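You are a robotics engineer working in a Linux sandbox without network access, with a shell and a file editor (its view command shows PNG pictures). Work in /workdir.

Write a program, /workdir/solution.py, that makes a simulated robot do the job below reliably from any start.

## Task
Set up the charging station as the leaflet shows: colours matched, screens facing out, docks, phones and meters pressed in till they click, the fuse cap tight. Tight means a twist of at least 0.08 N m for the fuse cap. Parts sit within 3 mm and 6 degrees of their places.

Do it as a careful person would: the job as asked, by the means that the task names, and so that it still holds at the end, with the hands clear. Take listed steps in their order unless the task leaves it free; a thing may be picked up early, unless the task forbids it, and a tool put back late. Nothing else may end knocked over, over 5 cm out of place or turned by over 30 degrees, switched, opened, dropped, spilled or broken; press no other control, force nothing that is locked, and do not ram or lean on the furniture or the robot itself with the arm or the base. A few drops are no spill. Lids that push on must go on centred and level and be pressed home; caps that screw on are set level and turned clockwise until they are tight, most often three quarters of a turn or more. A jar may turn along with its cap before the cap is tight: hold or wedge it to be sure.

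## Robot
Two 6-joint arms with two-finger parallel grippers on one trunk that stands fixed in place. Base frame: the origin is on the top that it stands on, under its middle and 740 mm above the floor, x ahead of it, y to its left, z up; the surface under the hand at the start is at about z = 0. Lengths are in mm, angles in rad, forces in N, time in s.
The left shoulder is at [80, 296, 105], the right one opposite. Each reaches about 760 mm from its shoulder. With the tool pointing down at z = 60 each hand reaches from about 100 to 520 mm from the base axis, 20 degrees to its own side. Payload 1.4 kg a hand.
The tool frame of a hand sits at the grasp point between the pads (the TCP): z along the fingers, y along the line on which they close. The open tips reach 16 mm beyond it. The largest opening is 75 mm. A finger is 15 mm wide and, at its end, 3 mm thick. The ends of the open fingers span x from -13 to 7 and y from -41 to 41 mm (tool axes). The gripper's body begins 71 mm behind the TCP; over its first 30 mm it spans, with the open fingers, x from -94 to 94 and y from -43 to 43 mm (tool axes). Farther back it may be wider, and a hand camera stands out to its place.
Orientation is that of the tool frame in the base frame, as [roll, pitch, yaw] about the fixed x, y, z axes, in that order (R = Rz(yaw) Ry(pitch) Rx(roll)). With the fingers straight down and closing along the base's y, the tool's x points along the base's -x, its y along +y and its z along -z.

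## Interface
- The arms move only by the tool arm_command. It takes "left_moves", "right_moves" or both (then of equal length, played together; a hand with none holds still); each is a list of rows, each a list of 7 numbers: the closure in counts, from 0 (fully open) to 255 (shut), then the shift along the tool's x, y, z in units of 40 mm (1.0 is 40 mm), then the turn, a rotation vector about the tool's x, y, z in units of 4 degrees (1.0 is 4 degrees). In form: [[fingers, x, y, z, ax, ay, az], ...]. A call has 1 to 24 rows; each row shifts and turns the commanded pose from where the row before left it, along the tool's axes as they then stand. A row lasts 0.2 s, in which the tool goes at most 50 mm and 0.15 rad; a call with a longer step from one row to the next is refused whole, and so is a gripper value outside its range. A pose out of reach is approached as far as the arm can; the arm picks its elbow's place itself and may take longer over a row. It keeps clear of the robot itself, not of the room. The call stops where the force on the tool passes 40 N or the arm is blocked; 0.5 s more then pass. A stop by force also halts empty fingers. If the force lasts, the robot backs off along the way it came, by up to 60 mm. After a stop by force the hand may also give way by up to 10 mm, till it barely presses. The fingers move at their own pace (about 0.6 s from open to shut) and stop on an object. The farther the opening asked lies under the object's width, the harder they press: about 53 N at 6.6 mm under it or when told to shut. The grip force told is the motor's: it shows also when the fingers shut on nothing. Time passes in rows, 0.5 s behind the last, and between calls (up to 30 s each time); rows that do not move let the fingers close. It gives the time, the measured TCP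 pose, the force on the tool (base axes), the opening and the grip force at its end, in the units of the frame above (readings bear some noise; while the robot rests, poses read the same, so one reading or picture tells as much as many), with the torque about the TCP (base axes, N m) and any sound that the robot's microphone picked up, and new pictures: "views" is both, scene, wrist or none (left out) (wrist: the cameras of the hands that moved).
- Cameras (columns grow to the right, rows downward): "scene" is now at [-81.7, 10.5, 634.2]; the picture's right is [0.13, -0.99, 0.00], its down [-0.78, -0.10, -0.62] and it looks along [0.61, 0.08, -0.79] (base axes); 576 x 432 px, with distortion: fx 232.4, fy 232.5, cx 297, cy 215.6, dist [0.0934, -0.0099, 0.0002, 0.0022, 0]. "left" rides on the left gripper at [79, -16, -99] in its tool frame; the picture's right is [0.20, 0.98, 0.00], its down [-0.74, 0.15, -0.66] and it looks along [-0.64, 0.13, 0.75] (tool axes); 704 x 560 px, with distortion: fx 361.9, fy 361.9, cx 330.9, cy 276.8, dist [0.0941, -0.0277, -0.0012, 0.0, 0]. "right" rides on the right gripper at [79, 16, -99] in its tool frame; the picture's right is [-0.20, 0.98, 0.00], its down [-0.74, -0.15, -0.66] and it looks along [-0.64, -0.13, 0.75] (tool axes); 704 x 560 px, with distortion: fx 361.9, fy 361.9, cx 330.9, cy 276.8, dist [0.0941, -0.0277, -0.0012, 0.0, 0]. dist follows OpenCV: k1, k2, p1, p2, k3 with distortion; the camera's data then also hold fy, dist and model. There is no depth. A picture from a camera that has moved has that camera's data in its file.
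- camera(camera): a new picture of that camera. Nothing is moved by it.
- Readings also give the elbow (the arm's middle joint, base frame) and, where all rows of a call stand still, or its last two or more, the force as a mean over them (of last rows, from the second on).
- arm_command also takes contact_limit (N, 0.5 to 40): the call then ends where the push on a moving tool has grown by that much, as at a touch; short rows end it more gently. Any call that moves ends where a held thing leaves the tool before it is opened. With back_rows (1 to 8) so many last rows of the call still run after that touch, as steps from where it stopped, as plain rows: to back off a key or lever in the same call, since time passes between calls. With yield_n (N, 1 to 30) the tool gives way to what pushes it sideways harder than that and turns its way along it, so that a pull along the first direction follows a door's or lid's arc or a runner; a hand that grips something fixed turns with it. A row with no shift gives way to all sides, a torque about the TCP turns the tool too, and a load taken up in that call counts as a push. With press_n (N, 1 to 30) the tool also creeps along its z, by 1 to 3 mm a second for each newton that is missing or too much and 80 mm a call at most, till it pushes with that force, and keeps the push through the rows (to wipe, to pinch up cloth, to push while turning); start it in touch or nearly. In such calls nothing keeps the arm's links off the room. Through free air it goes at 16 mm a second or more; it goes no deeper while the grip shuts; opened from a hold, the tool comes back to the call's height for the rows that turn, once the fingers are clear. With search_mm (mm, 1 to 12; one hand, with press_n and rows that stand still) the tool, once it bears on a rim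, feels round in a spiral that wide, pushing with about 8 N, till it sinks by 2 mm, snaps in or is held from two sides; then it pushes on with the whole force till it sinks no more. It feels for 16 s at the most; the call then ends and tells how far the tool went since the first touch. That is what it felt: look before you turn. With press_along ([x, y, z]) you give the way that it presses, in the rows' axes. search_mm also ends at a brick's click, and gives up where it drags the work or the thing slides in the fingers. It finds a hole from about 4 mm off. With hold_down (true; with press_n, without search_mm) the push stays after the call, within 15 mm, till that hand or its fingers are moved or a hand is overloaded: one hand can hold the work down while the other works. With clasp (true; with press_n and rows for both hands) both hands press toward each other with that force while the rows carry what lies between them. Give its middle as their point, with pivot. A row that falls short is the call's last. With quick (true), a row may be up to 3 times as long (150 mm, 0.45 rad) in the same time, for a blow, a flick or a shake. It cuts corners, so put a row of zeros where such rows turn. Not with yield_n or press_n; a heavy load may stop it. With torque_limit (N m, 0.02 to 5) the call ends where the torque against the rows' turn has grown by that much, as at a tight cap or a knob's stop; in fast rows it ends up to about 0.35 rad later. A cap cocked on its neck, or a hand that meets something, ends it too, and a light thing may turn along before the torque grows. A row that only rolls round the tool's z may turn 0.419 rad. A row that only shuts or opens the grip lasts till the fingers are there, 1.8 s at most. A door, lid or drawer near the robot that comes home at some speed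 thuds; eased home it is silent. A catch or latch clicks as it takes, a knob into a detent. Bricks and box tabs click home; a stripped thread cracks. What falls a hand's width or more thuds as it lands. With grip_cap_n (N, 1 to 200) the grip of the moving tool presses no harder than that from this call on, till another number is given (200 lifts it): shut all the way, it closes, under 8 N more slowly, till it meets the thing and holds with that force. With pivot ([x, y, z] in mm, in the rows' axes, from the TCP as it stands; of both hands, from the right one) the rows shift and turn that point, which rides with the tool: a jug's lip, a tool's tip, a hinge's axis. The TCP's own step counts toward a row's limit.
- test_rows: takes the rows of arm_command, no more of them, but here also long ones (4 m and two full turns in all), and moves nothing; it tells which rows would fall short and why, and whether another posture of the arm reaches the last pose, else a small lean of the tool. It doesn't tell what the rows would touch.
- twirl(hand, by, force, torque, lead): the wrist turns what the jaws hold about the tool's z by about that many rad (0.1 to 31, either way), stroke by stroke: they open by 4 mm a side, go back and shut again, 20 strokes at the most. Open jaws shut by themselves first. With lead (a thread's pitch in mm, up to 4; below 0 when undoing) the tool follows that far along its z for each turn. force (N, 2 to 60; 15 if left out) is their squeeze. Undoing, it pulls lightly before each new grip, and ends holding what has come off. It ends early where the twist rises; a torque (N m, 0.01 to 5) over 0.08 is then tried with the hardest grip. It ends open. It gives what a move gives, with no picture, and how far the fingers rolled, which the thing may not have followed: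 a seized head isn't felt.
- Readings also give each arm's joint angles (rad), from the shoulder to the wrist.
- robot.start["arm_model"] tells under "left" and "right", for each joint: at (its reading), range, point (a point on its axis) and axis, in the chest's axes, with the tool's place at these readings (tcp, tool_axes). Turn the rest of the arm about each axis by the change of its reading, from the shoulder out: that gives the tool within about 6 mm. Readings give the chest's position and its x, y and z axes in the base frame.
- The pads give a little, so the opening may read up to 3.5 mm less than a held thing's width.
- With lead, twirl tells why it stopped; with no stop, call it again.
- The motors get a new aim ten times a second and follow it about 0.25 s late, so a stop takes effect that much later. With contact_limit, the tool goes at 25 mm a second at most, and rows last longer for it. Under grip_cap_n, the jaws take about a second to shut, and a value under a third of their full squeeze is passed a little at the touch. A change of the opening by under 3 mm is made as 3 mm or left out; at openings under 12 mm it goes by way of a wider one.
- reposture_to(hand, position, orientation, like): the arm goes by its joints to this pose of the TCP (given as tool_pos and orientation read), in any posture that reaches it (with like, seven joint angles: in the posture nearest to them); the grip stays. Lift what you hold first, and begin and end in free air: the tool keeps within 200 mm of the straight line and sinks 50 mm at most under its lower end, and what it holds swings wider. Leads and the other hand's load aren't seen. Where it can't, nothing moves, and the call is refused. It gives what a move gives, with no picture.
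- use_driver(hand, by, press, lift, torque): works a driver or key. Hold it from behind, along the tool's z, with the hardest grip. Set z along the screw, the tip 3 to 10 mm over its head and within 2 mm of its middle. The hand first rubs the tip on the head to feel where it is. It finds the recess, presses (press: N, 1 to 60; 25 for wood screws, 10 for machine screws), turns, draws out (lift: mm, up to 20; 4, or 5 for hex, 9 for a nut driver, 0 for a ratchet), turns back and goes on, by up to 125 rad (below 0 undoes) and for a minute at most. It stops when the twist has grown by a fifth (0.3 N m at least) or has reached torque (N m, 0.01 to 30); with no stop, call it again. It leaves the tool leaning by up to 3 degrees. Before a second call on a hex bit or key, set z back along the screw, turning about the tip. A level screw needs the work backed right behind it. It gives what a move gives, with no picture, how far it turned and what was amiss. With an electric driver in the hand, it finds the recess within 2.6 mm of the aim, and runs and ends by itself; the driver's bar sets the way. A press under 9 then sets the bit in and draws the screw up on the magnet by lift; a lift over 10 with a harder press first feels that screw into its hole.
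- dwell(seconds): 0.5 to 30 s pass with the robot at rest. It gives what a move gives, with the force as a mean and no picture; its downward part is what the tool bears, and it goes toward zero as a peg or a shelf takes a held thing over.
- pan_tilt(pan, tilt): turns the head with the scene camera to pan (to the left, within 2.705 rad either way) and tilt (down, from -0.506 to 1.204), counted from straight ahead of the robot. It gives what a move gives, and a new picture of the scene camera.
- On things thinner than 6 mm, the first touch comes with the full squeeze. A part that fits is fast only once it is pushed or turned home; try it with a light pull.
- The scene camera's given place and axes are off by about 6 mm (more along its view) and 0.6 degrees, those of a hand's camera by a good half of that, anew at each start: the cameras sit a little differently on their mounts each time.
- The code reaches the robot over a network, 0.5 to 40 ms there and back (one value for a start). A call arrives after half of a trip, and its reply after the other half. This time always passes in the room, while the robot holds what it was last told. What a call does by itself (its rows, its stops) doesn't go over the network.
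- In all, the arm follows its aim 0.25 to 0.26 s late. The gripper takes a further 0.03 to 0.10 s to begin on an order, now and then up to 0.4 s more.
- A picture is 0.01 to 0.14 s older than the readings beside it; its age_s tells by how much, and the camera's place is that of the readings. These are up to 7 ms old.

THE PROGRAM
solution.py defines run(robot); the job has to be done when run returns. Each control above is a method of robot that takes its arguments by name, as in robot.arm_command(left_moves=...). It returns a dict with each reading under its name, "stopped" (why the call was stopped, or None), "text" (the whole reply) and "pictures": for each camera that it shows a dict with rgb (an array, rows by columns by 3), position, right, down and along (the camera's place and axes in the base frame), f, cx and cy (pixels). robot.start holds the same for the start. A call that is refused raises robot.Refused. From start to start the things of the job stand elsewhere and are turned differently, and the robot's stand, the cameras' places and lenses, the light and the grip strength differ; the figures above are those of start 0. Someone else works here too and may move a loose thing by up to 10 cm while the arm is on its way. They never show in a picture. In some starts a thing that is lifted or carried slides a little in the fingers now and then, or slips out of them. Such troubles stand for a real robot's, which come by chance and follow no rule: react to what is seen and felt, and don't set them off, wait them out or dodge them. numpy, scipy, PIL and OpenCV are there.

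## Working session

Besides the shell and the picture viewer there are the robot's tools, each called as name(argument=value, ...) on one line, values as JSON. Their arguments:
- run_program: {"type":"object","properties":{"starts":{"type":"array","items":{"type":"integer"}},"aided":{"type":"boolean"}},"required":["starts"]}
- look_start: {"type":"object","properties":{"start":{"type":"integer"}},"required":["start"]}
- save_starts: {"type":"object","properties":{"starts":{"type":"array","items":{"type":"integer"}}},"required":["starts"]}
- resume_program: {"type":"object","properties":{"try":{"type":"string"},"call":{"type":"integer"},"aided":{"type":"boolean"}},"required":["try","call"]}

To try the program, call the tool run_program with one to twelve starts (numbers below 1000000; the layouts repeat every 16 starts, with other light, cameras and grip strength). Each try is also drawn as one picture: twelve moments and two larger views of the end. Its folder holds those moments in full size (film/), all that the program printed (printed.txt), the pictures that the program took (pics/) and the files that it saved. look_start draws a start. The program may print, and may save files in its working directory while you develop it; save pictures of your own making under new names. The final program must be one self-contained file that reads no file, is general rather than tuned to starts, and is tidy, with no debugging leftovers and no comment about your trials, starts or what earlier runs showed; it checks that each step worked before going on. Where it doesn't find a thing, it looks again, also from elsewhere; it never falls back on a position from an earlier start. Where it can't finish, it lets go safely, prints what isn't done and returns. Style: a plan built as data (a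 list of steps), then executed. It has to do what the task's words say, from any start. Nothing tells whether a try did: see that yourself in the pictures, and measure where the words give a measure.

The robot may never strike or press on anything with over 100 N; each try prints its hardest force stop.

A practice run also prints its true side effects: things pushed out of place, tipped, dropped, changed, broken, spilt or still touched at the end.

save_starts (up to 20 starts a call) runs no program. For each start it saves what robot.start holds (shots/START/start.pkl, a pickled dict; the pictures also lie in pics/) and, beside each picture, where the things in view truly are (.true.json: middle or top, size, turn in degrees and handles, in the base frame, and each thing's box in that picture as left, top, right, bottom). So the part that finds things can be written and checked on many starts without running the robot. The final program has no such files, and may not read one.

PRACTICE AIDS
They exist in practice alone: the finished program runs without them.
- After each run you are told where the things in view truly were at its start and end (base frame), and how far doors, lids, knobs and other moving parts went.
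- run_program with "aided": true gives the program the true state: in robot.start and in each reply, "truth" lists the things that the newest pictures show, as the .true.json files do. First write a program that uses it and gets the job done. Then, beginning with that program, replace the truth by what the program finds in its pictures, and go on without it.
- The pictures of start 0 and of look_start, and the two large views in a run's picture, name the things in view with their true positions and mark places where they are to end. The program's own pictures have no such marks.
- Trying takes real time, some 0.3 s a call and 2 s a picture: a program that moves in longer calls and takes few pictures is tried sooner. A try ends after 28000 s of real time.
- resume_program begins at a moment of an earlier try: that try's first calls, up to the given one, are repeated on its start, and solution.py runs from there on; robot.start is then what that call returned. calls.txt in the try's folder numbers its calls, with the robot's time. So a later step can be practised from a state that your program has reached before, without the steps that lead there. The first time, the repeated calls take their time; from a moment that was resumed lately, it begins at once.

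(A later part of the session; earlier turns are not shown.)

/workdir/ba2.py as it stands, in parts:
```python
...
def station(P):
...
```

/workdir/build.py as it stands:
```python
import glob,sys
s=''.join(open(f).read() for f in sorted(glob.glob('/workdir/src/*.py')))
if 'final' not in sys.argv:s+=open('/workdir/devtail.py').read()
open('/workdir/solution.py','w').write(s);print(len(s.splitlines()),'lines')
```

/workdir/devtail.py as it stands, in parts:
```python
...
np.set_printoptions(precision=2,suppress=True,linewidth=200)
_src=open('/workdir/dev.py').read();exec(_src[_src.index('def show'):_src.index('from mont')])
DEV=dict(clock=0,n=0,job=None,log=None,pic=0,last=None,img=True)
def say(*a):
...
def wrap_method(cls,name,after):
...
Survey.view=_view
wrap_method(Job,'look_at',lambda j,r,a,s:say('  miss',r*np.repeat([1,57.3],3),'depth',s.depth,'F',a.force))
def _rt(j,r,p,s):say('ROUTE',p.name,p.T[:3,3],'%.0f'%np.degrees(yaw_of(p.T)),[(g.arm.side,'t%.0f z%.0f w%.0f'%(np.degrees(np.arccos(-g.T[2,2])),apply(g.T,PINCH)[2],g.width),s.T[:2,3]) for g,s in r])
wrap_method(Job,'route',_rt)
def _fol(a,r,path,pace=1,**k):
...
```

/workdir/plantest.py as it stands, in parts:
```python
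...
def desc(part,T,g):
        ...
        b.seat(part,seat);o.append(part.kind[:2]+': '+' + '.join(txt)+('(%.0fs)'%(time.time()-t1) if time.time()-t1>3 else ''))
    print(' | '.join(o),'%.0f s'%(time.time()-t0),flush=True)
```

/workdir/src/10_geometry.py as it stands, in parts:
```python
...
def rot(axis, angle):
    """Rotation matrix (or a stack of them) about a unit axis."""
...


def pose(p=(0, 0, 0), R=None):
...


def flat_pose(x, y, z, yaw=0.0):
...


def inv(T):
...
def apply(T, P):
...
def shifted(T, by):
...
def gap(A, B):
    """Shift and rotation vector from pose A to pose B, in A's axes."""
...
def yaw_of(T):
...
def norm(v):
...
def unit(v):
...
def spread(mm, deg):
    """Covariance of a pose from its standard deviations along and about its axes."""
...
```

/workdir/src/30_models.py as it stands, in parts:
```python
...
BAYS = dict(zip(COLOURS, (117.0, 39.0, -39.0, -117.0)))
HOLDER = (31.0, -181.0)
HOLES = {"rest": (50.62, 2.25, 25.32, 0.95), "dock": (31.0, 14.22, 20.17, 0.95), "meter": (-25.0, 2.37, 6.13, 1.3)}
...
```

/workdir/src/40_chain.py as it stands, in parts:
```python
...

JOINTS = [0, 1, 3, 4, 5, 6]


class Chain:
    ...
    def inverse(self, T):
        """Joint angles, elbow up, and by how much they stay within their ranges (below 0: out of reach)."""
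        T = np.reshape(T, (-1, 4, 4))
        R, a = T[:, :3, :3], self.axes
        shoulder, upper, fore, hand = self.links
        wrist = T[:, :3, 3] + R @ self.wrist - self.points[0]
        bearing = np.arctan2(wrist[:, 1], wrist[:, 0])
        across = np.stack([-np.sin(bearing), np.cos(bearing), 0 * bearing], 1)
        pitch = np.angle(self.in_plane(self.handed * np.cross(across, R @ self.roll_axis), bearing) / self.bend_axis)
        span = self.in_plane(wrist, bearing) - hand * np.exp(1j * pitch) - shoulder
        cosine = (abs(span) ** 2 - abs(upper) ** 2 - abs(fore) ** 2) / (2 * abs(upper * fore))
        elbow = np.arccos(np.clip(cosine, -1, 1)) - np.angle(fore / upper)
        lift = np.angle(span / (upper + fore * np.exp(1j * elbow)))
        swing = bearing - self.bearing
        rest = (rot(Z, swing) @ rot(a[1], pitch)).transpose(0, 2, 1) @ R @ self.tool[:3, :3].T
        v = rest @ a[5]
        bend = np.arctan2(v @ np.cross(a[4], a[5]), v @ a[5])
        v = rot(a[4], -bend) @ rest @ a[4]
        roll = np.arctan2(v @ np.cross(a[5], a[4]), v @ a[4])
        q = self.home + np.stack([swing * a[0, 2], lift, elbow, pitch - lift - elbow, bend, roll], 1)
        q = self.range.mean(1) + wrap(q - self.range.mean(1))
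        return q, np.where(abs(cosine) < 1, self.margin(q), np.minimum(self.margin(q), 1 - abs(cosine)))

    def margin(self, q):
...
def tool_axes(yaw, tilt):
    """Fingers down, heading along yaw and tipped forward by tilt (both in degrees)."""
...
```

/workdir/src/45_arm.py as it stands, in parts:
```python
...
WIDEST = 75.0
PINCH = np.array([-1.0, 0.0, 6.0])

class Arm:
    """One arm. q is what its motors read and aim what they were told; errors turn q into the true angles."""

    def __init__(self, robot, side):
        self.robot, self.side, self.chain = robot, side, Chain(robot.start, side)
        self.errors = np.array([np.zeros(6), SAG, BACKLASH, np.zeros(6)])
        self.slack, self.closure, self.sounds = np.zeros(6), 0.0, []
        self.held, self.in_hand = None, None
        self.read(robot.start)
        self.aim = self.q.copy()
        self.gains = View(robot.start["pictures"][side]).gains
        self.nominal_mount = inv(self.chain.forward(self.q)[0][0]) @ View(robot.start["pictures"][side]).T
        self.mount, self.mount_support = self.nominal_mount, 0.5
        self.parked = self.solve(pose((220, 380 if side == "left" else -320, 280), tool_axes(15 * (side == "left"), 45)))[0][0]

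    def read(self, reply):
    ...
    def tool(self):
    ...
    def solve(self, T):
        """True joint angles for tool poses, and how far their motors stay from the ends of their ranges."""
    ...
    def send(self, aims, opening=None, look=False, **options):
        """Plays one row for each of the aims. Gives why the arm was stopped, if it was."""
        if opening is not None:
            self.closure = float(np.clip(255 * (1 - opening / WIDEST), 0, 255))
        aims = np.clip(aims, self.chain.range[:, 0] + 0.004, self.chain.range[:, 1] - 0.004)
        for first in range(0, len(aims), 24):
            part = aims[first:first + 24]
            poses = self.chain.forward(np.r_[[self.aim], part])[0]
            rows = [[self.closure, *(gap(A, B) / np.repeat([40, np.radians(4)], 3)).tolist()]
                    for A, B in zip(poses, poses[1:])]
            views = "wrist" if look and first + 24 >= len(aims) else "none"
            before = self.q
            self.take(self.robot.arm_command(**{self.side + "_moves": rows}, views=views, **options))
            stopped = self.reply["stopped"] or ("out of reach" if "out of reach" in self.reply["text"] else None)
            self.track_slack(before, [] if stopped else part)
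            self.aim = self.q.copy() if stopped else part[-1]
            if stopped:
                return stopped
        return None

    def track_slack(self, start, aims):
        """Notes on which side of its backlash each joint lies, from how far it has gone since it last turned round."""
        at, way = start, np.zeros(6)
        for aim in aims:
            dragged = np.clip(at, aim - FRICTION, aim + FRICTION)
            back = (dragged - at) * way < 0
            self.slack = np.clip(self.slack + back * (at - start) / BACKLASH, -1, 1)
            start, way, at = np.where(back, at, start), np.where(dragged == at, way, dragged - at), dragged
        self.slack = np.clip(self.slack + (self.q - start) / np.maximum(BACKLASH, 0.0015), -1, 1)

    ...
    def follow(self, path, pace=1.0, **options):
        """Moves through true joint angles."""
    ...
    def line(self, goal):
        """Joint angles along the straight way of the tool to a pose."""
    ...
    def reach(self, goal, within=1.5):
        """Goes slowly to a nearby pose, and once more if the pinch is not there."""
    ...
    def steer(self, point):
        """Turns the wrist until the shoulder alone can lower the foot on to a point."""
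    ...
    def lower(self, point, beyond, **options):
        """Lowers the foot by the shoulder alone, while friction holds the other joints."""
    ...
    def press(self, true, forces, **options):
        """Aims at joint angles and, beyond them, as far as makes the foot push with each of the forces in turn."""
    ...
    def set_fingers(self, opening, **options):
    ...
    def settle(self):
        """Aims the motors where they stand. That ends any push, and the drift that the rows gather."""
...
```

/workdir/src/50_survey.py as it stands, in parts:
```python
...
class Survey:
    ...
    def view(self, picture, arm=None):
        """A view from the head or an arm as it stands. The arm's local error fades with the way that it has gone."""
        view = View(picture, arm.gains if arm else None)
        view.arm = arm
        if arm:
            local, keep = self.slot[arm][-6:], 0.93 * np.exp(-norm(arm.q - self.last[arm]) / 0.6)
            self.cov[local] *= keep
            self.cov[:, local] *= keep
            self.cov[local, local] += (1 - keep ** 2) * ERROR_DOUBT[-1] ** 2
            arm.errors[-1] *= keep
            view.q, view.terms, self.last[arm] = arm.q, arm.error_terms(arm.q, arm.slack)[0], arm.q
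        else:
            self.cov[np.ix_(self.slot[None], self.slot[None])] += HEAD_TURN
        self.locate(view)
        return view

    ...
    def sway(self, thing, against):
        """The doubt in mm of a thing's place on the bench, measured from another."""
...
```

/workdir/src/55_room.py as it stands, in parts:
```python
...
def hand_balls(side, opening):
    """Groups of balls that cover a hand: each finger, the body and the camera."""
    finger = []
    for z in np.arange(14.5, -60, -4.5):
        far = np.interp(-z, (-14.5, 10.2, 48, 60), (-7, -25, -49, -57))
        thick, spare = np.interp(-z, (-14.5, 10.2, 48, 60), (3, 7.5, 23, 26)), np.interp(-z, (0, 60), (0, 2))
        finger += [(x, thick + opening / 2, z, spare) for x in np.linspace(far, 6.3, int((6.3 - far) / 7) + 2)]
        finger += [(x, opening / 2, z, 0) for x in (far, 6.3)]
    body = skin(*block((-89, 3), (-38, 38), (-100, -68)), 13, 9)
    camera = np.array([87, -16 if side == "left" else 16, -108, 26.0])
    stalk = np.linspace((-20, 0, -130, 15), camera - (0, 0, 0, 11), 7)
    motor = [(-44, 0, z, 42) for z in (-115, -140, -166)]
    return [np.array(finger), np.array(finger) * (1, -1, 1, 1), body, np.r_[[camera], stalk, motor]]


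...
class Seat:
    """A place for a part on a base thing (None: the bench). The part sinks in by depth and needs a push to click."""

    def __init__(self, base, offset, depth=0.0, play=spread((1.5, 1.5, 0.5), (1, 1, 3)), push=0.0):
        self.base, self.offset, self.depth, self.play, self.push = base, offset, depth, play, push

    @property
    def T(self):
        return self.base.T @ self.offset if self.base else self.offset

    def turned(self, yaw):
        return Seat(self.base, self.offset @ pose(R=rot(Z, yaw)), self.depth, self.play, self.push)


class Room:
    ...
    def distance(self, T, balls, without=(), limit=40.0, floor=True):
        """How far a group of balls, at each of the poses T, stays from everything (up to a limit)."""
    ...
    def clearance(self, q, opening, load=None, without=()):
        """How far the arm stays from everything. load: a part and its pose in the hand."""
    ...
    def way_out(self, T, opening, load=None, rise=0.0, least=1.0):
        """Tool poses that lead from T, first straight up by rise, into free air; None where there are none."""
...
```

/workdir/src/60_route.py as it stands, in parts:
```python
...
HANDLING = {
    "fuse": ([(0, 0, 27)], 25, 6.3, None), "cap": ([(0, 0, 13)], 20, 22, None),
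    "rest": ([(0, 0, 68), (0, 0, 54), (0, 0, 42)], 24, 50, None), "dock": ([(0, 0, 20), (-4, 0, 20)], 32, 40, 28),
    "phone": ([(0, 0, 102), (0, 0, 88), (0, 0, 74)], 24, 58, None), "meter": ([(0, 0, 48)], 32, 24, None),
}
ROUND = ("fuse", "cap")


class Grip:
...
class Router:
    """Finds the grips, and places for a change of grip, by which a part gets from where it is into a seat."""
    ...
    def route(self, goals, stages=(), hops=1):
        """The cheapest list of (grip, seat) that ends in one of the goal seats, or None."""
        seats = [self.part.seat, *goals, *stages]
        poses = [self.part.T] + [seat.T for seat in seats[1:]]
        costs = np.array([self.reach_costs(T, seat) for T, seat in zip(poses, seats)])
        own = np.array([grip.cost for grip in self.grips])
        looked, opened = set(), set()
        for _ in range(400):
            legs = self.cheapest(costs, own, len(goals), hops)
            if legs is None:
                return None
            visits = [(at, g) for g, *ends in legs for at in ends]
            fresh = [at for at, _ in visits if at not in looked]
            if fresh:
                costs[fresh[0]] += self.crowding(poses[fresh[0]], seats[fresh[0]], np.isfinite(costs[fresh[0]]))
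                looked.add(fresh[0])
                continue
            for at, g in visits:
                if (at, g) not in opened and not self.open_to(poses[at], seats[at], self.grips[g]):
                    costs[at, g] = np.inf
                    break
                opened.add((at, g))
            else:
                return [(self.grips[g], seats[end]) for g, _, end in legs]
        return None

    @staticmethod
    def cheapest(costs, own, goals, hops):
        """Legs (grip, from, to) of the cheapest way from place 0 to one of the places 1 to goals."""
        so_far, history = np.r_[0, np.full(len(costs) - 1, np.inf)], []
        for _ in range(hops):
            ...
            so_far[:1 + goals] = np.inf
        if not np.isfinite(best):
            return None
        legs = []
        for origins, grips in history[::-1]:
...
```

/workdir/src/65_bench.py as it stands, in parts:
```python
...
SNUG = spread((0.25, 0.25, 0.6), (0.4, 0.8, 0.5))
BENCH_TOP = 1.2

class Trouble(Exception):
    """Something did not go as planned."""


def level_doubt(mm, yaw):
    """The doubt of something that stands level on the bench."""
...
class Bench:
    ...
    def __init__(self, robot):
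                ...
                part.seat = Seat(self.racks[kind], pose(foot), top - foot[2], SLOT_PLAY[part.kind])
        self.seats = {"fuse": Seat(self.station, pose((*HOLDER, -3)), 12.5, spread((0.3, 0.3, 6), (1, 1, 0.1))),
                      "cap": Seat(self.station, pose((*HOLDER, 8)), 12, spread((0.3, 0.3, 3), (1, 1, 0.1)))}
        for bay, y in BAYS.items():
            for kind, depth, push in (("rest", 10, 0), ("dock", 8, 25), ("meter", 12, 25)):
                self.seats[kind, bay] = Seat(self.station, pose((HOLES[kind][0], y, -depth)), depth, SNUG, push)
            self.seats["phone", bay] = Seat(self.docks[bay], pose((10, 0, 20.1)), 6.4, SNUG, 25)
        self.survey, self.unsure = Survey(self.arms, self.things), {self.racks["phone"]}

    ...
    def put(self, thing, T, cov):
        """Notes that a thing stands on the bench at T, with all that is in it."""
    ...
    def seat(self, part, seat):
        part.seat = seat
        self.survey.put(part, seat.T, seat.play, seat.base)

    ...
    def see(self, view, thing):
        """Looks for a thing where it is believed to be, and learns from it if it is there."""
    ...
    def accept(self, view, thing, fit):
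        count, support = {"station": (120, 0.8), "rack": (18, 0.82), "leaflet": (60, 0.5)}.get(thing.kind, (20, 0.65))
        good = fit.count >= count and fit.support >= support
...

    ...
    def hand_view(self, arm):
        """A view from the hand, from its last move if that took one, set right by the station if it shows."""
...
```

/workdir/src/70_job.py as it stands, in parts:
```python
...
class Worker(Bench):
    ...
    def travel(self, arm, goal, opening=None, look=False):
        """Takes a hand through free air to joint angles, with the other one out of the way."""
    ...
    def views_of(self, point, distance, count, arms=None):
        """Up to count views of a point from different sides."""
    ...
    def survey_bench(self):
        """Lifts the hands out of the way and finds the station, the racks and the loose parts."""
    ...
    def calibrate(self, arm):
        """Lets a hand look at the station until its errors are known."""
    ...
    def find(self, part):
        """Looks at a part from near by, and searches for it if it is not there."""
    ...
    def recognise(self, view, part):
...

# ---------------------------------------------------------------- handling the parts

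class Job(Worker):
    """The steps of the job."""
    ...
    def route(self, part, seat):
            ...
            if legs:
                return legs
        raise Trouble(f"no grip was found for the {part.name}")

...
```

```bash
cd /workdir && python - <<'E'
import re
def sub(f,a,b,n=1):
    s=open(f).read();assert a in s,(f,a);open(f,'w').write(s.replace(a,b,n))
# elbow margin
sub('src/40_chain.py','''        elbow = np.arccos(np.clip(cosine, -1, 1)) - np.angle(fore / upper)
''','''        crook = np.arccos(np.clip(cosine, -1, 1))
        elbow = crook - np.angle(fore / upper)
''')
sub('src/40_chain.py','''        return q, np.where(abs(cosine) < 1, self.margin(q), np.minimum(self.margin(q), 1 - abs(cosine)))''',
'''        return q, np.minimum(self.margin(q), 0.4 * (crook - STRAIGHT) + np.minimum(1 - abs(cosine), 0))''')
sub('src/40_chain.py','JOINTS = [0, 1, 3, 4, 5, 6]\n','JOINTS = [0, 1, 3, 4, 5, 6]\nSTRAIGHT = 0.3  # an elbow that is bent less than this does not move smoothly\n')
# arm
sub('src/45_arm.py','''        self.held, self.in_hand = None, None
''','''        self.held, self.in_hand, self.width = None, None, None
''')
sub('src/45_arm.py','''            self.aim = self.q.copy() if stopped else part[-1]
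''','''            self.aim = self.q.copy() if stopped else part[-1]
            if self.has_lost():
                raise Trouble(f"the {self.held.name} slipped out of the hand")
''')
sub('src/45_arm.py','''    def track_slack(''','''    def has_lost(self):
        return self.held is not None and self.opening < self.width - 3.5

    def track_slack(''')
sub('src/45_arm.py','''class Arm:''','''class Trouble(Exception):
    """Something did not go as planned."""


class Arm:''')
sub('src/65_bench.py','''class Trouble(Exception):
    """Something did not go as planned."""


''','')
sub('src/50_survey.py','0.93 * np.exp(','(0.6 if arm.held else 0.93) * np.exp(')
sub('src/55_room.py','''    for z in np.arange(14.5, -60, -4.5):
        far = np.interp(-z, (-14.5, 10.2, 48, 60), (-7, -25, -49, -57))
        thick, spare = np.interp(-z, (-14.5, 10.2, 48, 60), (3, 7.5, 23, 26)), np.interp(-z, (0, 60), (0, 2))
        finger += [(x, thick + opening / 2, z, spare) for x in np.linspace(far, 6.3, int((6.3 - far) / 7) + 2)]
        finger += [(x, opening / 2, z, 0) for x in (far, 6.3)]''','''    for z in np.arange(16, -60, -4.5):
        far = np.interp(-z, (-16, 10.2, 48, 60), (-7, -25, -49, -57))
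        thick, spare = np.interp(-z, (-16, 10.2, 48, 60), (3, 7.5, 23, 26)), np.interp(-z, (0, 60), (0, 2))
        finger += [(x, thick + opening / 2, z, spare) for x in np.linspace(far, 7, int((7 - far) / 7) + 2)]
        finger += [(x, opening / 2, z, 0) for x in (far, 7)]''')
sub('src/55_room.py','''    """A place for a part on a base thing (None: the bench). The part sinks in by depth and needs a push to click."""

    def __init__(self, base, offset, depth=0.0, play=spread((1.5, 1.5, 0.5), (1, 1, 3)), push=0.0):
        self.base, self.offset, self.depth, self.play, self.push = base, offset, depth, play, push
''','''    """A place for a part on a base thing (None: the bench). The hand sets the part in by depth; let go, it sinks by drop."""

    def __init__(self, base, offset, depth=0.0, play=spread((1.5, 1.5, 0.5), (1, 1, 3)), clicks=False, drop=0.0):
        self.base, self.offset, self.depth, self.play, self.clicks, self.drop = base, offset, depth, play, clicks, drop
''')
sub('src/55_room.py','''    def turned(self, yaw):
        return Seat(self.base, self.offset @ pose(R=rot(Z, yaw)), self.depth, self.play, self.push)
''','''    def but(self, **changes):
        other = copy.copy(self)
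        vars(other).update(changes)
        return other

    def turned(self, yaw):
        return self.but(offset=self.offset @ pose(R=rot(Z, yaw)))

    def same(self, other):
        return other is not None and other.base is self.base and norm(other.offset[:3, 3] - self.offset[:3, 3]) < 1
''')
sub('src/60_route.py','''"fuse": ([(0, 0, 27)], 25, 6.3, None), "cap": ([(0, 0, 13)], 20, 22, None),''','''"fuse": ([(0, 0, 30)], 25, 6.3, None), "cap": ([(0, 0, 17)], 20, 22, None),''')
sub('src/60_route.py','[(0, 0, 20), (-4, 0, 20)]','[(-3, 0, 24)]')
sub('src/60_route.py','''        """The cheapest list of (grip, seat) that ends in one of the goal seats, or None."""''','''        """The cost and the legs (grip, seat) of the cheapest way into one of the goal seats."""''')
sub('src/60_route.py','''            legs = self.cheapest(costs, own, len(goals), hops)
            if legs is None:
                return None
''','''            cost, legs = self.cheapest(costs, own, len(goals), hops)
            if not np.isfinite(cost):
                break
''')
sub('src/60_route.py','''                return [(self.grips[g], seats[end]) for g, _, end in legs]
        return None
''','''                return cost + REGRIP * (hops - 1), [(self.grips[g], seats[end]) for g, _, end in legs]
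        return np.inf, []
''')
sub('src/60_route.py','''        if not np.isfinite(best):
            return None
''','')
sub('src/60_route.py','''        return legs''','''        return best, legs''')
sub('src/60_route.py','''"""Legs (grip, from, to) of the cheapest way''','''"""The cost and the legs (grip, from, to) of the cheapest way''')
sub('src/60_route.py','ROUND = ("fuse", "cap")\n','ROUND = ("fuse", "cap")\nREGRIP = 2.0\n')
sub('src/65_bench.py','''        self.seats = {"fuse": Seat(self.station, pose((*HOLDER, -3)), 12.5, spread((0.3, 0.3, 6), (1, 1, 0.1))),
                      "cap": Seat(self.station, pose((*HOLDER, 8)), 12, spread((0.3, 0.3, 3), (1, 1, 0.1)))}
        for bay, y in BAYS.items():
            for kind, depth, push in (("rest", 10, 0), ("dock", 8, 25), ("meter", 12, 25)):
                self.seats[kind, bay] = Seat(self.station, pose((HOLES[kind][0], y, -depth)), depth, SNUG, push)
            self.seats["phone", bay] = Seat(self.docks[bay], pose((10, 0, 20.1)), 6.4, SNUG, 25)
''','''        self.seats = {"fuse": Seat(self.station, pose((*HOLDER, -4)), 13.5, spread((0.3, 0.3, 5), (1, 1, 0.1)), drop=10),
                      "cap": Seat(self.station, pose((*HOLDER, 6)), 14, spread((0.3, 0.3, 3), (1, 1, 0.1)))}
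        for bay, y in BAYS.items():
            for kind, depth in (("rest", 20), ("dock", 8.5), ("meter", 10)):
                self.seats[kind, bay] = Seat(self.station, pose((HOLES[kind][0], y, -depth)), depth, SNUG, kind != "rest")
            self.seats["phone", bay] = Seat(self.docks[bay], pose((10, 0, 20.1)), 6.4, SNUG, True)
''')
sub('src/65_bench.py','self.survey.put(part, seat.T, seat.play, seat.base)','self.survey.put(part, shifted(seat.T, -seat.drop * Z), seat.play, seat.base)')
sub('src/65_bench.py','''{"station": (120, 0.8), "rack": (18, 0.82), "leaflet": (60, 0.5)}.get(thing.kind, (20, 0.65))''','''{"station": (45, 0.8), "rack": (18, 0.8), "leaflet": (60, 0.5)}.get(thing.kind, (20, 0.65))''')
s=open('src/70_job.py').read()
open('src/70_worker.py','w').write(s[:s.index('\n\n# ---------------------------------------------------------------- handling the parts')])
import os;os.remove('src/70_job.py')
E
cat > src/75_job.py <<'E'

# ---------------------------------------------------------------- handling the parts

NUDGES = [(0, 0), (0, 0), (1.5, 0), (-1.5, 0), (0, 1.2), (0, -1.2), (3, 0), (-3, 0)]
WIGGLE = np.array([(0, 0, -2), (0, 0, -4), *[(3 * np.cos(a), 3 * np.sin(a), -4) for a in np.arange(10) * np.pi / 4], (0, 0, -2)])


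class Handler(Worker):
    """Picks parts up and sets them into seats."""

    def goals(self, part, seat):
        """The seat in each of the ways that the part may be turned in it."""
        turns = range(0, 360, 15) if part.kind in ROUND else (0, 180) if part.kind == "rest" else (0,)
        return [seat.turned(np.radians(turn)) for turn in turns]

    def occupant(self, seat):
        return next((part for part in self.things if seat.same(part.seat)), None)

    def stages(self, part):
        """Seats where a part can be set down for a change of grip."""
        if part.kind in ("rest", "meter"):
            seats = [self.seats[part.kind, bay] for bay in BAYS]
            seats = [seat.but(offset=shifted(seat.offset, 2 * Z), depth=seat.depth - 2, clicks=False) if seat.clicks else seat
                     for seat in seats if not self.occupant(seat)]
            return [turned for seat in seats for turned in self.goals(part, seat)]
        if part.kind not in ("dock", "cap"):
            return []
        room = self.room(self.arms[0])
        grid = np.mgrid[-260:-70:30, -330:340:35].reshape(2, -1).T + self.station.T[:2, 3]
        T = np.array([flat_pose(*spot, BENCH_TOP) for spot in grid])
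        space = room.distance(T, np.array([[0, 0, 40, 0.0]]), [part], 200, floor=False)
        T = T[(space > 48) & (abs(grid[:, 0] - self.station.T[0, 3] + 186) > 22)]
        return [Seat(None, spot @ pose(R=rot(Z, yaw))) for spot in T for yaw in np.radians((-40, 0, 40))]

    def route(self, parts, seat):
        """Which of the parts is best brought into the seat, and by which legs (grip, seat)."""
        rooms = {arm: self.room(arm) for arm in self.arms}
        routers, best = [Router(part, rooms) for part in parts], (np.inf, [], None)
        for hops in (1, 2, 3):
            for router in routers if best[0] > REGRIP * hops else []:
                stages = self.stages(router.part) if hops > 1 else ()
                best = min(best, (*router.route(self.goals(router.part, seat), stages, hops), router.part), key=lambda way: way[0])
        if not best[1]:
            raise Trouble(f"no grip was found for the {parts[0].name}")
        return best[2], best[1]

    def close_on(self, part, grip):
        """Takes the open hand to a part and shuts it."""
        arm = grip.arm
        way = self.room(arm).way_out(part.T @ grip.T, grip.opening, least=-1)
        if way is None:
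            raise Trouble(f"the way to the {part.name} is blocked")
        self.travel(arm, arm.solve(way[-1])[0][0], grip.opening, look=True)
        planned = part.T
        if not self.recognise(self.hand_view(arm), part):
            self.unsure.add(part)
            raise Trouble(f"the {part.name} is not where it was")
        if norm(gap(planned, part.T) * np.repeat([1, 60], 3)) > 14:
            raise Trouble(f"the {part.name} has moved")
        arm.follow(arm.line(shifted(part.T @ grip.T, 5 * Z)), 0.3, look=True)
        self.see(self.hand_view(arm), part)
        arm.reach(part.T @ grip.T)
        arm.set_fingers(0)
        if abs(arm.opening + 1 - grip.width) > 3:
            arm.set_fingers(grip.opening)
            self.unsure.add(part)
            raise Trouble(f"the fingers missed the {part.name}")

    def pick(self, part, grip):
        arm, seat = grip.arm, part.seat
        self.close_on(part, grip)
        in_hand = inv(arm.tool) @ part.T
        arm.held, arm.width, part.T, part.seat = part, arm.opening, None, None
        arm.in_hand = squared(in_hand, apply(grip.T, PINCH), part.kind in ROUND)
        arm.follow(arm.line(shifted(arm.tool, (seat.depth + 10) * Z)), 0.15, look=True)
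        self.hand_view(arm)

    def holding(self, arm, seat, height):
        """The tool's pose that holds the part at a height above its place in a seat."""
        return shifted(seat.T, height * Z) @ inv(arm.in_hand)

    def look_at(self, arm, seat):
        """How the held part lies from its place in a seat."""
        view = self.hand_view(arm)
        if seat.base and seat.base is not self.station:
            self.see(view, seat.base)
        return gap(seat.T, arm.tool @ arm.in_hand)

    def place(self, arm, seat):
        part = arm.held
        way = self.room(arm).way_out(self.holding(arm, seat, 0), arm.opening, (part, arm.in_hand), seat.depth + 10, least=-1)
        if way is None:
            raise Trouble(f"the way to the seat of the {part.name} is blocked")
        self.travel(arm, arm.solve(way[-1])[0][0], look=True)
        self.look_at(arm, seat)
        if seat.depth:
            self.enter(arm, seat)
            self.push_home(arm, seat)
        else:
            arm.reach(self.holding(arm, seat, 6))
            arm.lower(seat.T[:3, 3], 5)
        self.release(arm, seat)

    def enter(self, arm, seat):
        """Brings the part's foot into the mouth of its seat, feeling round for it if need be."""
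        for nudge in NUDGES:
            arm.settle()
            arm.follow(arm.line(self.holding(arm, seat, seat.depth + 15)), 0.2)
            for _ in range(2):
                arm.follow(arm.line(self.holding(arm, seat, seat.depth + 7)), 0.1, look=True)
                miss = self.look_at(arm, seat)
                if norm(miss[:2]) < 4 and norm(miss[3:]) < 0.035 and miss[2] > seat.depth + 2:
                    break
            rim = apply(seat.T, seat.depth * Z) + (*nudge, 0)
            arm.steer(rim)
            arm.lower(rim, 5, look=True)
            if self.look_at(arm, seat)[2] < seat.depth - 2.6:
                return
            arm.press(arm.angles, WIGGLE, look=True)
            if self.look_at(arm, seat)[2] < seat.depth - 2.6:
                return
        raise Trouble(f"the {arm.held.name} did not go into its seat")

    def push_home(self, arm, seat):
        """Pushes the part down as far as it goes: harder and harder until it clicks, if it is to click."""
        arm.sounds.clear()
        arm.follow(arm.line(self.holding(arm, seat, 0)), 0.1)
        home = arm.solve(self.holding(arm, seat, 0))[0][0]
        for force in range(6, 35, 4) if seat.clicks else (4, 8, 12):
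            arm.press(home, np.outer([force - 2, force], -Z))
            if arm.sounds or (not seat.clicks and gap(seat.T, arm.tool @ arm.in_hand)[2] < 0):
                break
        arm.press(home, np.outer([force / 2, 0], -Z), look=True)
        self.look_at(arm, seat)

    def release(self, arm, seat):
        part, arm.held = arm.held, None
        opening = min(arm.opening + 12, WIDEST)
        arm.set_fingers(opening)
        self.seat(part, seat)
        way = self.room(arm).way_out(arm.tool, opening, least=-30) or [shifted(arm.tool, 30 * Z)]
        arm.follow(arm.line(way[-1]), 0.25, look=True)
        self.see(self.hand_view(arm), part)

    def install(self, parts, seat):
        """Brings one of the parts into a seat, by way of other places if need be."""
        for _ in range(4):
            for part in parts:
                if part in self.unsure or self.survey.sway(part, self.station) > 3.5:
                    self.find(part)
            part, legs = self.route(parts, seat)
            self.pick(part, legs[0][0])
            self.place(legs[0][0].arm, legs[0][1])
            if len(legs) == 1:
                return
            parts = [part]


def squared(in_hand, point, round_part):
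    """A part's pose in the hand once the shut fingers have centred it and turned it flat against them."""
    R = in_hand[:3, :3]
    across = unit(Y - R[:, 2] * R[1, 2]) if round_part else max([*R.T, *-R.T], key=lambda axis: axis[1])
    R = Rotation.from_rotvec(np.cross(across, Y)).as_matrix() @ R
    return pose(apply(in_hand, point) * (1, 0, 1) - R @ point, R)


Job = Handler
E
python - <<'E'
import os
os.chdir('/workdir')
def sub(f,a,b,n=1):
    s=open(f).read();assert a in s,(f,a);open(f,'w').write(s.replace(a,b,n))
sub('devtail.py',"""def _rt(j,r,p,s):say('ROUTE',p.name,p.T[:3,3],'%.0f'%np.degrees(yaw_of(p.T)),[(g.arm.side,'t%.0f z%.0f w%.0f'%(np.degrees(np.arccos(-g.T[2,2])),apply(g.T,PINCH)[2],g.width),s.T[:2,3]) for g,s in r])""",
"""def _rt(j,r,ps,s):p=r[0];say('ROUTE',p.name,p.T[:3,3],'%.0f'%np.degrees(yaw_of(p.T)),[(g.arm.side,'t%.0f z%.0f w%.0f'%(np.degrees(np.arccos(-g.T[2,2])),apply(g.T,PINCH)[2],g.width),s.T[:2,3]) for g,s in r[1]])""")
sub('devtail.py',"wrap_method(Job,'look_at'","wrap_method(Handler,'look_at'")
sub('devtail.py',"wrap_method(Job,'route'","wrap_method(Handler,'route'")
s=open('plantest.py').read()
a=s.index('    steps=[');b=s.index("    print(' | '")
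s=s[:a]+'''    steps=[([b.fuse],b.seats['fuse']),([b.cap],b.seats['cap'])]+[(b.rests,b.seats['rest',c]) for c in BAYS]+[([b.docks[c]],b.seats['dock',c]) for c in BAYS]+[([b.phones[c]],b.seats['phone',c]) for c in ('green','red','blue','yellow')]+[(b.meters,b.seats['meter',c]) for c in BAYS]
    o=[]
    for parts,seat in steps:
        t1=time.time();parts=[p for p in parts if p.seat.base is not b.station];part=parts[0]
        try:
            part,legs=b.route(parts,seat);T=part.T;txt=[]
            for g,s in legs:txt.append(desc(part,T,g)+'>h%d'%np.degrees(yaw_of(s.T@g.T@pose(R=rot(Z,np.pi)))));T=s.T
        except Trouble as e:txt=['NONE']
        b.seat(part,seat);o.append(part.kind[:2]+str(parts.index(part))*(len(parts)>1)+': '+' + '.join(txt)+('(%.0fs)'%(time.time()-t1) if time.time()-t1>3 else ''))
'''+s[b:]
open('plantest.py','w').write(s)
E
cat data.py | head -20; cat src/80_plan.py; (timeout 560 python plantest.py 0 1 2 3 4 5 6 7 > /tmp/p1.txt 2>&1 & timeout 560 python plantest.py 8 9 10 11 12 13 14 > /tmp/p2.txt 2>&1; wait); cat /tmp/p1.txt /tmp/p2.txt
```

```text
from dev import *
RUNS=sorted(glob.glob('runs/00[67]_start*'),key=lambda d:int(d.split('start')[1])%16)
def load(d):return pickle.load(open(d+'/log.pkl','rb'))
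def truths(L):
    out={}
    for e in L[1:]:
        for t in e['rep'].get('truth',[]):
            if not any(t['name']==o['name'] and norm(np.subtract(t['centre'],o['centre']))<15 for o in out.values()):out[len(out)]=t
    return list(out.values())
def tpose(t):return flat_pose(*t['centre'][:2],t['foot_top_z'][0],np.radians(t['yaw']+90))
def scene(L,k=1):return [e for e in L if e['tag']=='scene'][k]['rep']['pictures']['scene']


def run(robot):
    job = Job(robot)
    job.survey_bench()
== 0 [409.  42.]
fu: r h11 t20 z30>h45 | ca: r h-30 t20 z17>h0 | re0: r h-3 t59 z68>h0 | re0: r h-3 t44 z68>h0 | re0: r h-3 t32 z68>h0 | re: r h-3 t28 z68>h0 | do: r h64 t31 z24>h-39 + l h-40 t36 z24>h0 | do: l h-27 t31 z24>h-140 + r h40 t36 z24>h0 | do: l h3 t32 z24>h0 | do: l h-131 t31 z24>h0 | ph: l h-26 t31 z88>h0 | ph: l h-26 t27 z102>h0 | ph: l h-26 t48 z102>h0 | ph: l h-26 t31 z102>h0 | me0: l h-4 t31 z48>h0 | me0: l h-4 t31 z48>h0 | me1: r h-4 t31 z48>h0 | me: r h-4 t31 z48>h0 6 s
== 1 [409.  -8.]
fu: r h-11 t20 z30>h45 | ca: r h-30 t15 z17>h0 | re0: r h-13 t48 z68>h0 | re0: r h-13 t36 z68>h0 | re0: r h-13 t27 z68>h0 | re: r h-13 t27 z68>h0 | do: l h26 t31 z24>h0 | do: l h-3 t32 z24>h0 | do: l h-145 t31 z24>h-140 + r h40 t31 z24>h0 | do: r h-27 t27 z24>h0 | ph: l h-3 t40 z74>h0 | ph: l h-3 t28 z102>h0 | ph: l h-3 t56 z102>h0 | ph: l h-3 t32 z102>h0 | me0: r h4 t39 z48>h0 | me0: r h4 t31 z48>h0 | me1: r h4 t31 z48>h0 | me: r h4 t31 z48>h0 5 s
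== 2 [358.  92.]
fu: r h58 t15 z30>h45 | ca: r h75 t15 z17>h0 | re0: r h-15 t27 z68>h0 + l h0 t27 z68>h0 | re0: r h-15 t43 z54>h0 | re0: r h-14 t31 z68>h0 | re: r h-15 t27 z68>h0 | do: r h131 t27 z24>h140 + l h-40 t27 z24>h0 | do: l h15 t27 z24>h0 | do: r h83 t31 z24>h0 | do: l h-112 t36 z24>h0 | ph: l h12 t28 z102>h0 | ph: l h12 t23 z102>h0 | ph: l h12 t32 z102>h0 | ph: l h12 t32 z102>h0 | me1: l h13 t23 z48>h0 | me1: r h13 t39 z48>h0 | me1: r h13 t31 z48>h0 | me: NONE 6 s
== 3 [408.  92.]
fu: r h-6 t20 z30>h45 | ca: r h15 t20 z17>h0 | re0: r h-1 t27 z68>h0 + l h0 t31 z68>h0 | re0: r h-1 t51 z68>h0 | re0: r h0 t36 z68>h0 | re: r h-1 t27 z68>h0 | do: r h121 t27 z24>h140 + l h-40 t27 z24>h0 | do: l h-91 t31 z24>h50 + l h-40 t27 z24>h0 | do: l h1 t20 z24>h-50 + l h40 t31 z24>h0 | do: l h-90 t31 z24>h-140 + r h40 t31 z24>h0 | ph: l h17 t31 z102>h0 | ph: l h17 t27 z102>h0 | ph: l h17 t39 z102>h0 | ph: l h17 t27 z102>h0 | me0: l h9 t31 z48>h0 | me0: l h9 t31 z48>h0 | me1: r h9 t36 z48>h0 | me: r h9 t31 z48>h0 9 s
== 4 [415. 141.]
fu: r h47 t20 z30>h45 | ca: r h122 t19 z17>h0 | re1: l h-29 t51 z68>h0 | re1: l h-29 t59 z54>h0 | re0: r h-29 t36 z68>h0 + l h0 t31 z68>h0 | re: r h-29 t36 z68>h0 | do: l h-107 t31 z24>h0 | do: l h-37 t39 z24>h-90 + l h0 t31 z24>h0 | do: l h102 t28 z24>h-90 + l h0 t31 z24>h0 | do: l h-13 t36 z24>h-140 + r h40 t31 z24>h0 | ph: l h7 t28 z102>h0 | ph: l h7 t23 z102>h0 | ph: l h7 t32 z102>h0 | ph: l h7 t28 z102>h0 | me0: l h2 t31 z48>h0 | me0: l h2 t31 z48>h0 | me0: l h1 t36 z48>h0 | me: r h2 t31 z48>h0 9 s
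== 5 [409.  43.]
fu: r h37 t20 z30>h45 | ca: r h-59 t20 z17>h0 | re0: r h2 t31 z68>h0 + l h0 t31 z68>h0 | re0: r h1 t43 z68>h0 | re0: r h2 t31 z68>h0 | re: r h1 t27 z68>h0 | do: l h-94 t31 z24>h50 + l h-40 t31 z24>h0 | do: r h144 t39 z24>h0 | do: l h-44 t31 z24>h0 | do: r h8 t32 z24>h0 | ph: l h-2 t31 z88>h0 | ph: l h-1 t27 z102>h0 | ph: l h-1 t48 z102>h0 | ph: l h-2 t31 z102>h0 | me0: l h-22 t36 z48>h0 | me0: l h-22 t36 z48>h0 | me0: r h-22 t31 z48>h0 | me: r h-22 t31 z48>h0 6 s
== 6 [408.  93.]
fu: r h-5 t19 z30>h45 | ca: r h75 t20 z17>h0 | re0: r h13 t28 z68>h0 + l h0 t31 z68>h0 | re0: r h13 t52 z54>h0 | re0: r h13 t36 z68>h0 | re: r h13 t28 z68>h0 | do: l h-24 t27 z24>h0 | do: r h128 t31 z24>h0 + l h0 t31 z24>h0 | do: l h18 t31 z24>h-140 + r h40 t36 z24>h0 | do: l h35 t31 z24>h-140 + r h40 t31 z24>h0 | ph: l h15 t31 z102>h0 | ph: l h15 t27 z102>h0 | ph: l h15 t39 z102>h0 | ph: l h15 t27 z102>h0 | me0: l h-5 t31 z48>h0 | me0: l h-5 t31 z48>h0 | me0: l h-5 t31 z48>h0 | me: r h-5 t31 z48>h0 8 s
== 7 [408. 193.]
fu: l h-62 t23 z30>h-45 | ca: l h-45 t23 z17>h0 | re0: r h29 t39 z68>h0 + l h0 t27 z68>h0 | re0: r h29 t39 z68>h0 + l h0 t27 z68>h0 | re0: r h29 t55 z54>h0 | re: r h29 t39 z68>h0 | do: l h-76 t27 z24>h0 | do: l h-82 t27 z24>h0 | do: l h-43 t31 z24>h90 + l h0 t31 z24>h0 | do: l h2 t19 z24>h140 + l h-40 t27 z24>h0 | ph: l h4 t27 z102>h0 | ph: l h4 t27 z102>h0 | ph: l h4 t31 z102>h0 | ph: l h4 t31 z102>h0 | me0: l h13 t31 z48>h0 | me0: l h13 t31 z48>h0 | me0: l h13 t31 z48>h0 | me: l h13 t31 z48>h0 7 s
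== 8 [358.  93.]
fu: r h6 t20 z30>h45 | ca: r h-75 t19 z17>h0 | re0: r h-4 t27 z68>h0 + l h0 t27 z68>h0 | re0: r h-4 t43 z54>h0 | re0: r h-4 t31 z68>h0 | re: r h-4 t27 z68>h0 | do: r h90 t31 z24>h140 + l h-40 t27 z24>h0 | do: l h-93 t27 z24>h0 | do: l h12 t28 z24>h-140 + r h40 t31 z24>h0 | do: l h86 t31 z24>h-140 + r h40 t27 z24>h0 | ph: l h27 t27 z102>h0 | ph: l h27 t23 z102>h0 | ph: l h27 t31 z102>h0 | ph: l h27 t27 z102>h0 | me0: l h21 t31 z48>h0 | me0: r h21 t39 z48>h0 | me0: r h21 t31 z48>h0 | me: r h21 t31 z48>h0 6 s
== 9 [407.  -7.]
fu: r h-43 t19 z30>h45 | ca: r h45 t15 z17>h0 | re1: r h1 t48 z68>h0 | re0: r h1 t36 z68>h0 | re0: r h1 t27 z68>h0 | re: r h1 t27 z68>h0 | do: l h-46 t23 z24>h0 | do: r h117 t36 z24>h0 | do: l h-161 t35 z24>h0 | do: l h-111 t43 z24>h0 | ph: l h14 t36 z74>h0 | ph: l h15 t27 z102>h0 | ph: l h14 t55 z102>h0 | ph: l h14 t31 z102>h0 | me0: r h15 t39 z48>h0 | me0: r h15 t31 z48>h0 | me1: r h15 t31 z48>h0 | me: r h15 t27 z48>h0 4 s
== 10 [410.  -7.]
fu: r h12 t20 z30>h45 | ca: r h0 t15 z17>h0 | re0: r h31 t48 z54>h0 | re0: r h31 t36 z68>h0 | re0: r h31 t27 z68>h0 | re: r h31 t31 z68>h0 | do: l h0 t31 z24>h0 | do: r h81 t23 z24>h0 | do: r h-101 t27 z24>h-50 + r h40 t31 z24>h0 | do: l h-29 t31 z24>h0 + r h0 t31 z24>h0 | ph: l h-8 t36 z74>h0 | ph: l h-8 t28 z102>h0 | ph: l h-8 t56 z102>h0 | ph: l h-8 t32 z102>h0 | me0: r h27 t39 z48>h0 | me2: r h27 t31 z48>h0 | me1: r h27 t31 z48>h0 | me: r h27 t31 z48>h0 6 s
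== 11 [409.  92.]
fu: r h-8 t20 z30>h45 | ca: r h15 t20 z17>h0 | re0: r h10 t27 z68>h0 + l h0 t31 z68>h0 | re0: r h9 t51 z68>h0 | re0: r h9 t36 z68>h0 | re: r h9 t31 z68>h0 | do: r h2 t35 z24>h140 + l h-40 t27 z24>h0 | do: l h-154 t27 z24>h-140 + l h40 t27 z24>h0 | do: l h-95 t27 z24>h0 | do: l h-139 t27 z24>h0 | ph: l h4 t31 z102>h0 | ph: l h4 t27 z102>h0 | ph: l h4 t39 z102>h0 | ph: l h4 t31 z102>h0 | me0: l h7 t32 z48>h0 | me0: l h7 t36 z48>h0 | me0: r h7 t36 z48>h0 | me: r h7 t32 z48>h0 7 s
== 12 [409.  94.]
fu: r h6 t20 z30>h45 | ca: r h29 t20 z17>h0 | re0: r h-12 t28 z68>h0 + l h0 t31 z68>h0 | re0: r h-12 t52 z54>h0 | re0: r h-12 t36 z68>h0 | re: r h-12 t32 z68>h0 | do: NONE | do: l h35 t23 z24>h-140 + l h40 t27 z24>h0 | do: l h-135 t39 z24>h0 | do: r h140 t31 z24>h0 | ph: l h7 t32 z102>h0 | ph: l h7 t23 z102>h0 | ph: l h6 t40 z102>h0 | ph: l h7 t28 z102>h0 | me0: l h6 t32 z48>h0 | me0: l h6 t32 z48>h0 | me0: l h6 t32 z48>h0 | me: r h6 t32 z48>h0 6 s
== 13 [411.  -7.]
fu: r h38 t20 z30>h45 | ca: r h-105 t15 z17>h0 | re2: r h-37 t48 z68>h0 | re0: r h-37 t36 z68>h0 | re0: r h-36 t27 z68>h0 | re: r h-36 t27 z68>h0 | do: l h-107 t31 z24>h0 | do: l h6 t32 z24>h-90 + l h0 t31 z24>h0 | do: r h116 t31 z24>h0 | do: r h119 t27 z24>h0 | ph: l h6 t40 z88>h0 | ph: l h6 t28 z102>h0 | ph: l h6 t56 z102>h0 | ph: l h6 t32 z102>h0 | me0: l h-7 t36 z48>h0 | me0: r h-7 t36 z48>h0 | me0: r h-7 t32 z48>h0 | me: r h-7 t32 z48>h0 6 s
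== 14 [409. 193.]
fu: l h-47 t23 z29>h-44 | ca: l h-64 t20 z17>h0 | re0: r h26 t39 z68>h0 + l h0 t27 z68>h0 | re0: r h26 t39 z68>h0 + l h0 t27 z68>h0 | re0: r h26 t55 z54>h0 | re: r h26 t39 z68>h0 | do: l h65 t31 z24>h0 | do: l h-17 t28 z24>h140 + l h-40 t27 z24>h0 | do: l h38 t27 z24>h0 | do: l h34 t31 z24>h0 | ph: l h6 t28 z102>h0 | ph: l h6 t28 z102>h0 | ph: l h6 t32 z102>h0 | ph: l h6 t32 z102>h0 | me0: l h12 t32 z48>h0 | me0: l h12 t32 z48>h0 | me0: l h12 t32 z48>h0 | me: l h12 t32 z48>h0 5 s
```

```bash
cd /workdir && python - <<'E'
def sub(f,a,b,n=1):
    s=open(f).read();assert a in s,(f,a);open(f,'w').write(s.replace(a,b,n))
sub('src/75_job.py','\n\nJob = Handler\n','')
E
cat > src/80_plan.py <<'E'

# ---------------------------------------------------------------- the job

CAP_OPENING, CAP_SQUEEZE, CAP_TWIST = 40, 15, 0.15


class Job(Handler):
    """The steps of the job."""

    def around_cap(self, tilt, headings, sink=0.0):
        """Tool poses that pinch the cap on its neck."""
        centre = apply(self.station.T, (*HOLDER, 0)) * (1, 1, 0) + (apply(self.cap.T, HANDLING["cap"][0][0])[2] - sink) * Z
        return np.array([pose(centre, tool_axes(heading, tilt)) @ pose(-PINCH) for heading in headings])

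    def sweep(self):
        """The arm, tilt and headings of the best clockwise stroke round the cap."""
        headings, strokes = np.arange(150, -151, -10), []
        for arm, tilt in itertools.product(self.arms, (8, 16, 24, 32)):
            q, margin = arm.solve(self.around_cap(tilt, headings))
            fine = (margin > 0.08) & (self.room(arm).clearance(q, CAP_OPENING, without=[self.cap, self.fuse]) > 1)
            for first, count in itertools.product(range(len(headings)), range(3, 14)):
                part = slice(first, first + count)
                if first + count <= len(headings) and fine[part].all() and abs(np.diff(q[part], axis=0)).max() < 0.45:
                    cost = tilt / 15 + abs(headings[part].mean()) / 40 + 3 * np.exp(-margin[part].min() / 0.12) - 4 * np.log(count)
                    strokes.append((cost, arm, tilt, headings[part]))
        if not strokes:
            raise Trouble("no hand can turn the cap")
        return min(strokes, key=lambda stroke: stroke[0])[1:]

    def stroke(self, arm, tilt, headings, squeeze=CAP_SQUEEZE, twist=CAP_TWIST):
        """Turns the cap from the first of the headings on. Gives the angle in degrees after which it held, if it did."""
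        arm.settle()
        self.see(self.hand_view(arm), self.cap)
        arm.reach(self.around_cap(tilt, headings[:1])[0])
        arm.set_fingers(0, grip_cap_n=squeeze)
        start = arm.tool
        stopped = arm.follow(arm.solve(self.around_cap(tilt, headings, 2.5))[0], 0.4, torque_limit=twist)
        turned = np.degrees(-yaw_of(arm.tool @ inv(start)))
        say('STROKE',turned,stopped,arm.reply[arm.side+'_moment'],arm.force,arm.opening,arm.tool[2,3]-start[2,3])
        arm.settle()
        arm.set_fingers(CAP_OPENING, grip_cap_n=200)
        back = [heading for heading in headings if heading > headings[0] - turned][::-1] or headings[:1]
        arm.follow(arm.solve(self.around_cap(tilt, back, -3))[0], 0.8, look=True)
        return turned if stopped else None

    def tighten(self):
        arm, tilt, headings = self.sweep()
        say('SWEEP',arm.side,tilt,headings)
        start = self.around_cap(tilt, headings[:1], -3)[0]
        way = self.room(arm).way_out(start, CAP_OPENING, least=-1) or [shifted(start, 40 * Z)]
        self.travel(arm, arm.solve(way[-1])[0][0], CAP_OPENING, look=True)
        self.see(self.hand_view(arm), self.cap)
        arm.follow(arm.line(start), 0.3, look=True)
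        for _ in range(12):
            turned = self.stroke(arm, tilt, headings)
            if turned is not None and turned < 20:
                return
        raise Trouble("the cap did not get tight")


def run(robot):
    job = Job(robot)
    job.survey_bench()
E
cat > exp.py <<'E'
def experiment(robot,n):
    j=Job(robot);j.survey_bench()
    for a in j.arms:j.calibrate(a)
    j.install([j.fuse],j.seats['fuse']);say('FUSE',gap(j.station.T,j.fuse.T))
    for v in j.views_of(apply(j.station.T,(*HOLDER,10)),80,2):j.see(v,j.fuse);say('FUSE',gap(j.station.T,j.fuse.T))
    if n==1:return
    j.install([j.cap],j.seats['cap']);say('CAP',gap(j.station.T,j.cap.T))
    if n==0:return
    j.tighten();say('CAP',gap(j.station.T,j.cap.T))
    for v in j.views_of(apply(j.station.T,(*HOLDER,10)),80,2):j.see(v,j.cap);say('CAP',gap(j.station.T,j.cap.T))
E
python build.py
```

```text
1902 lines
```

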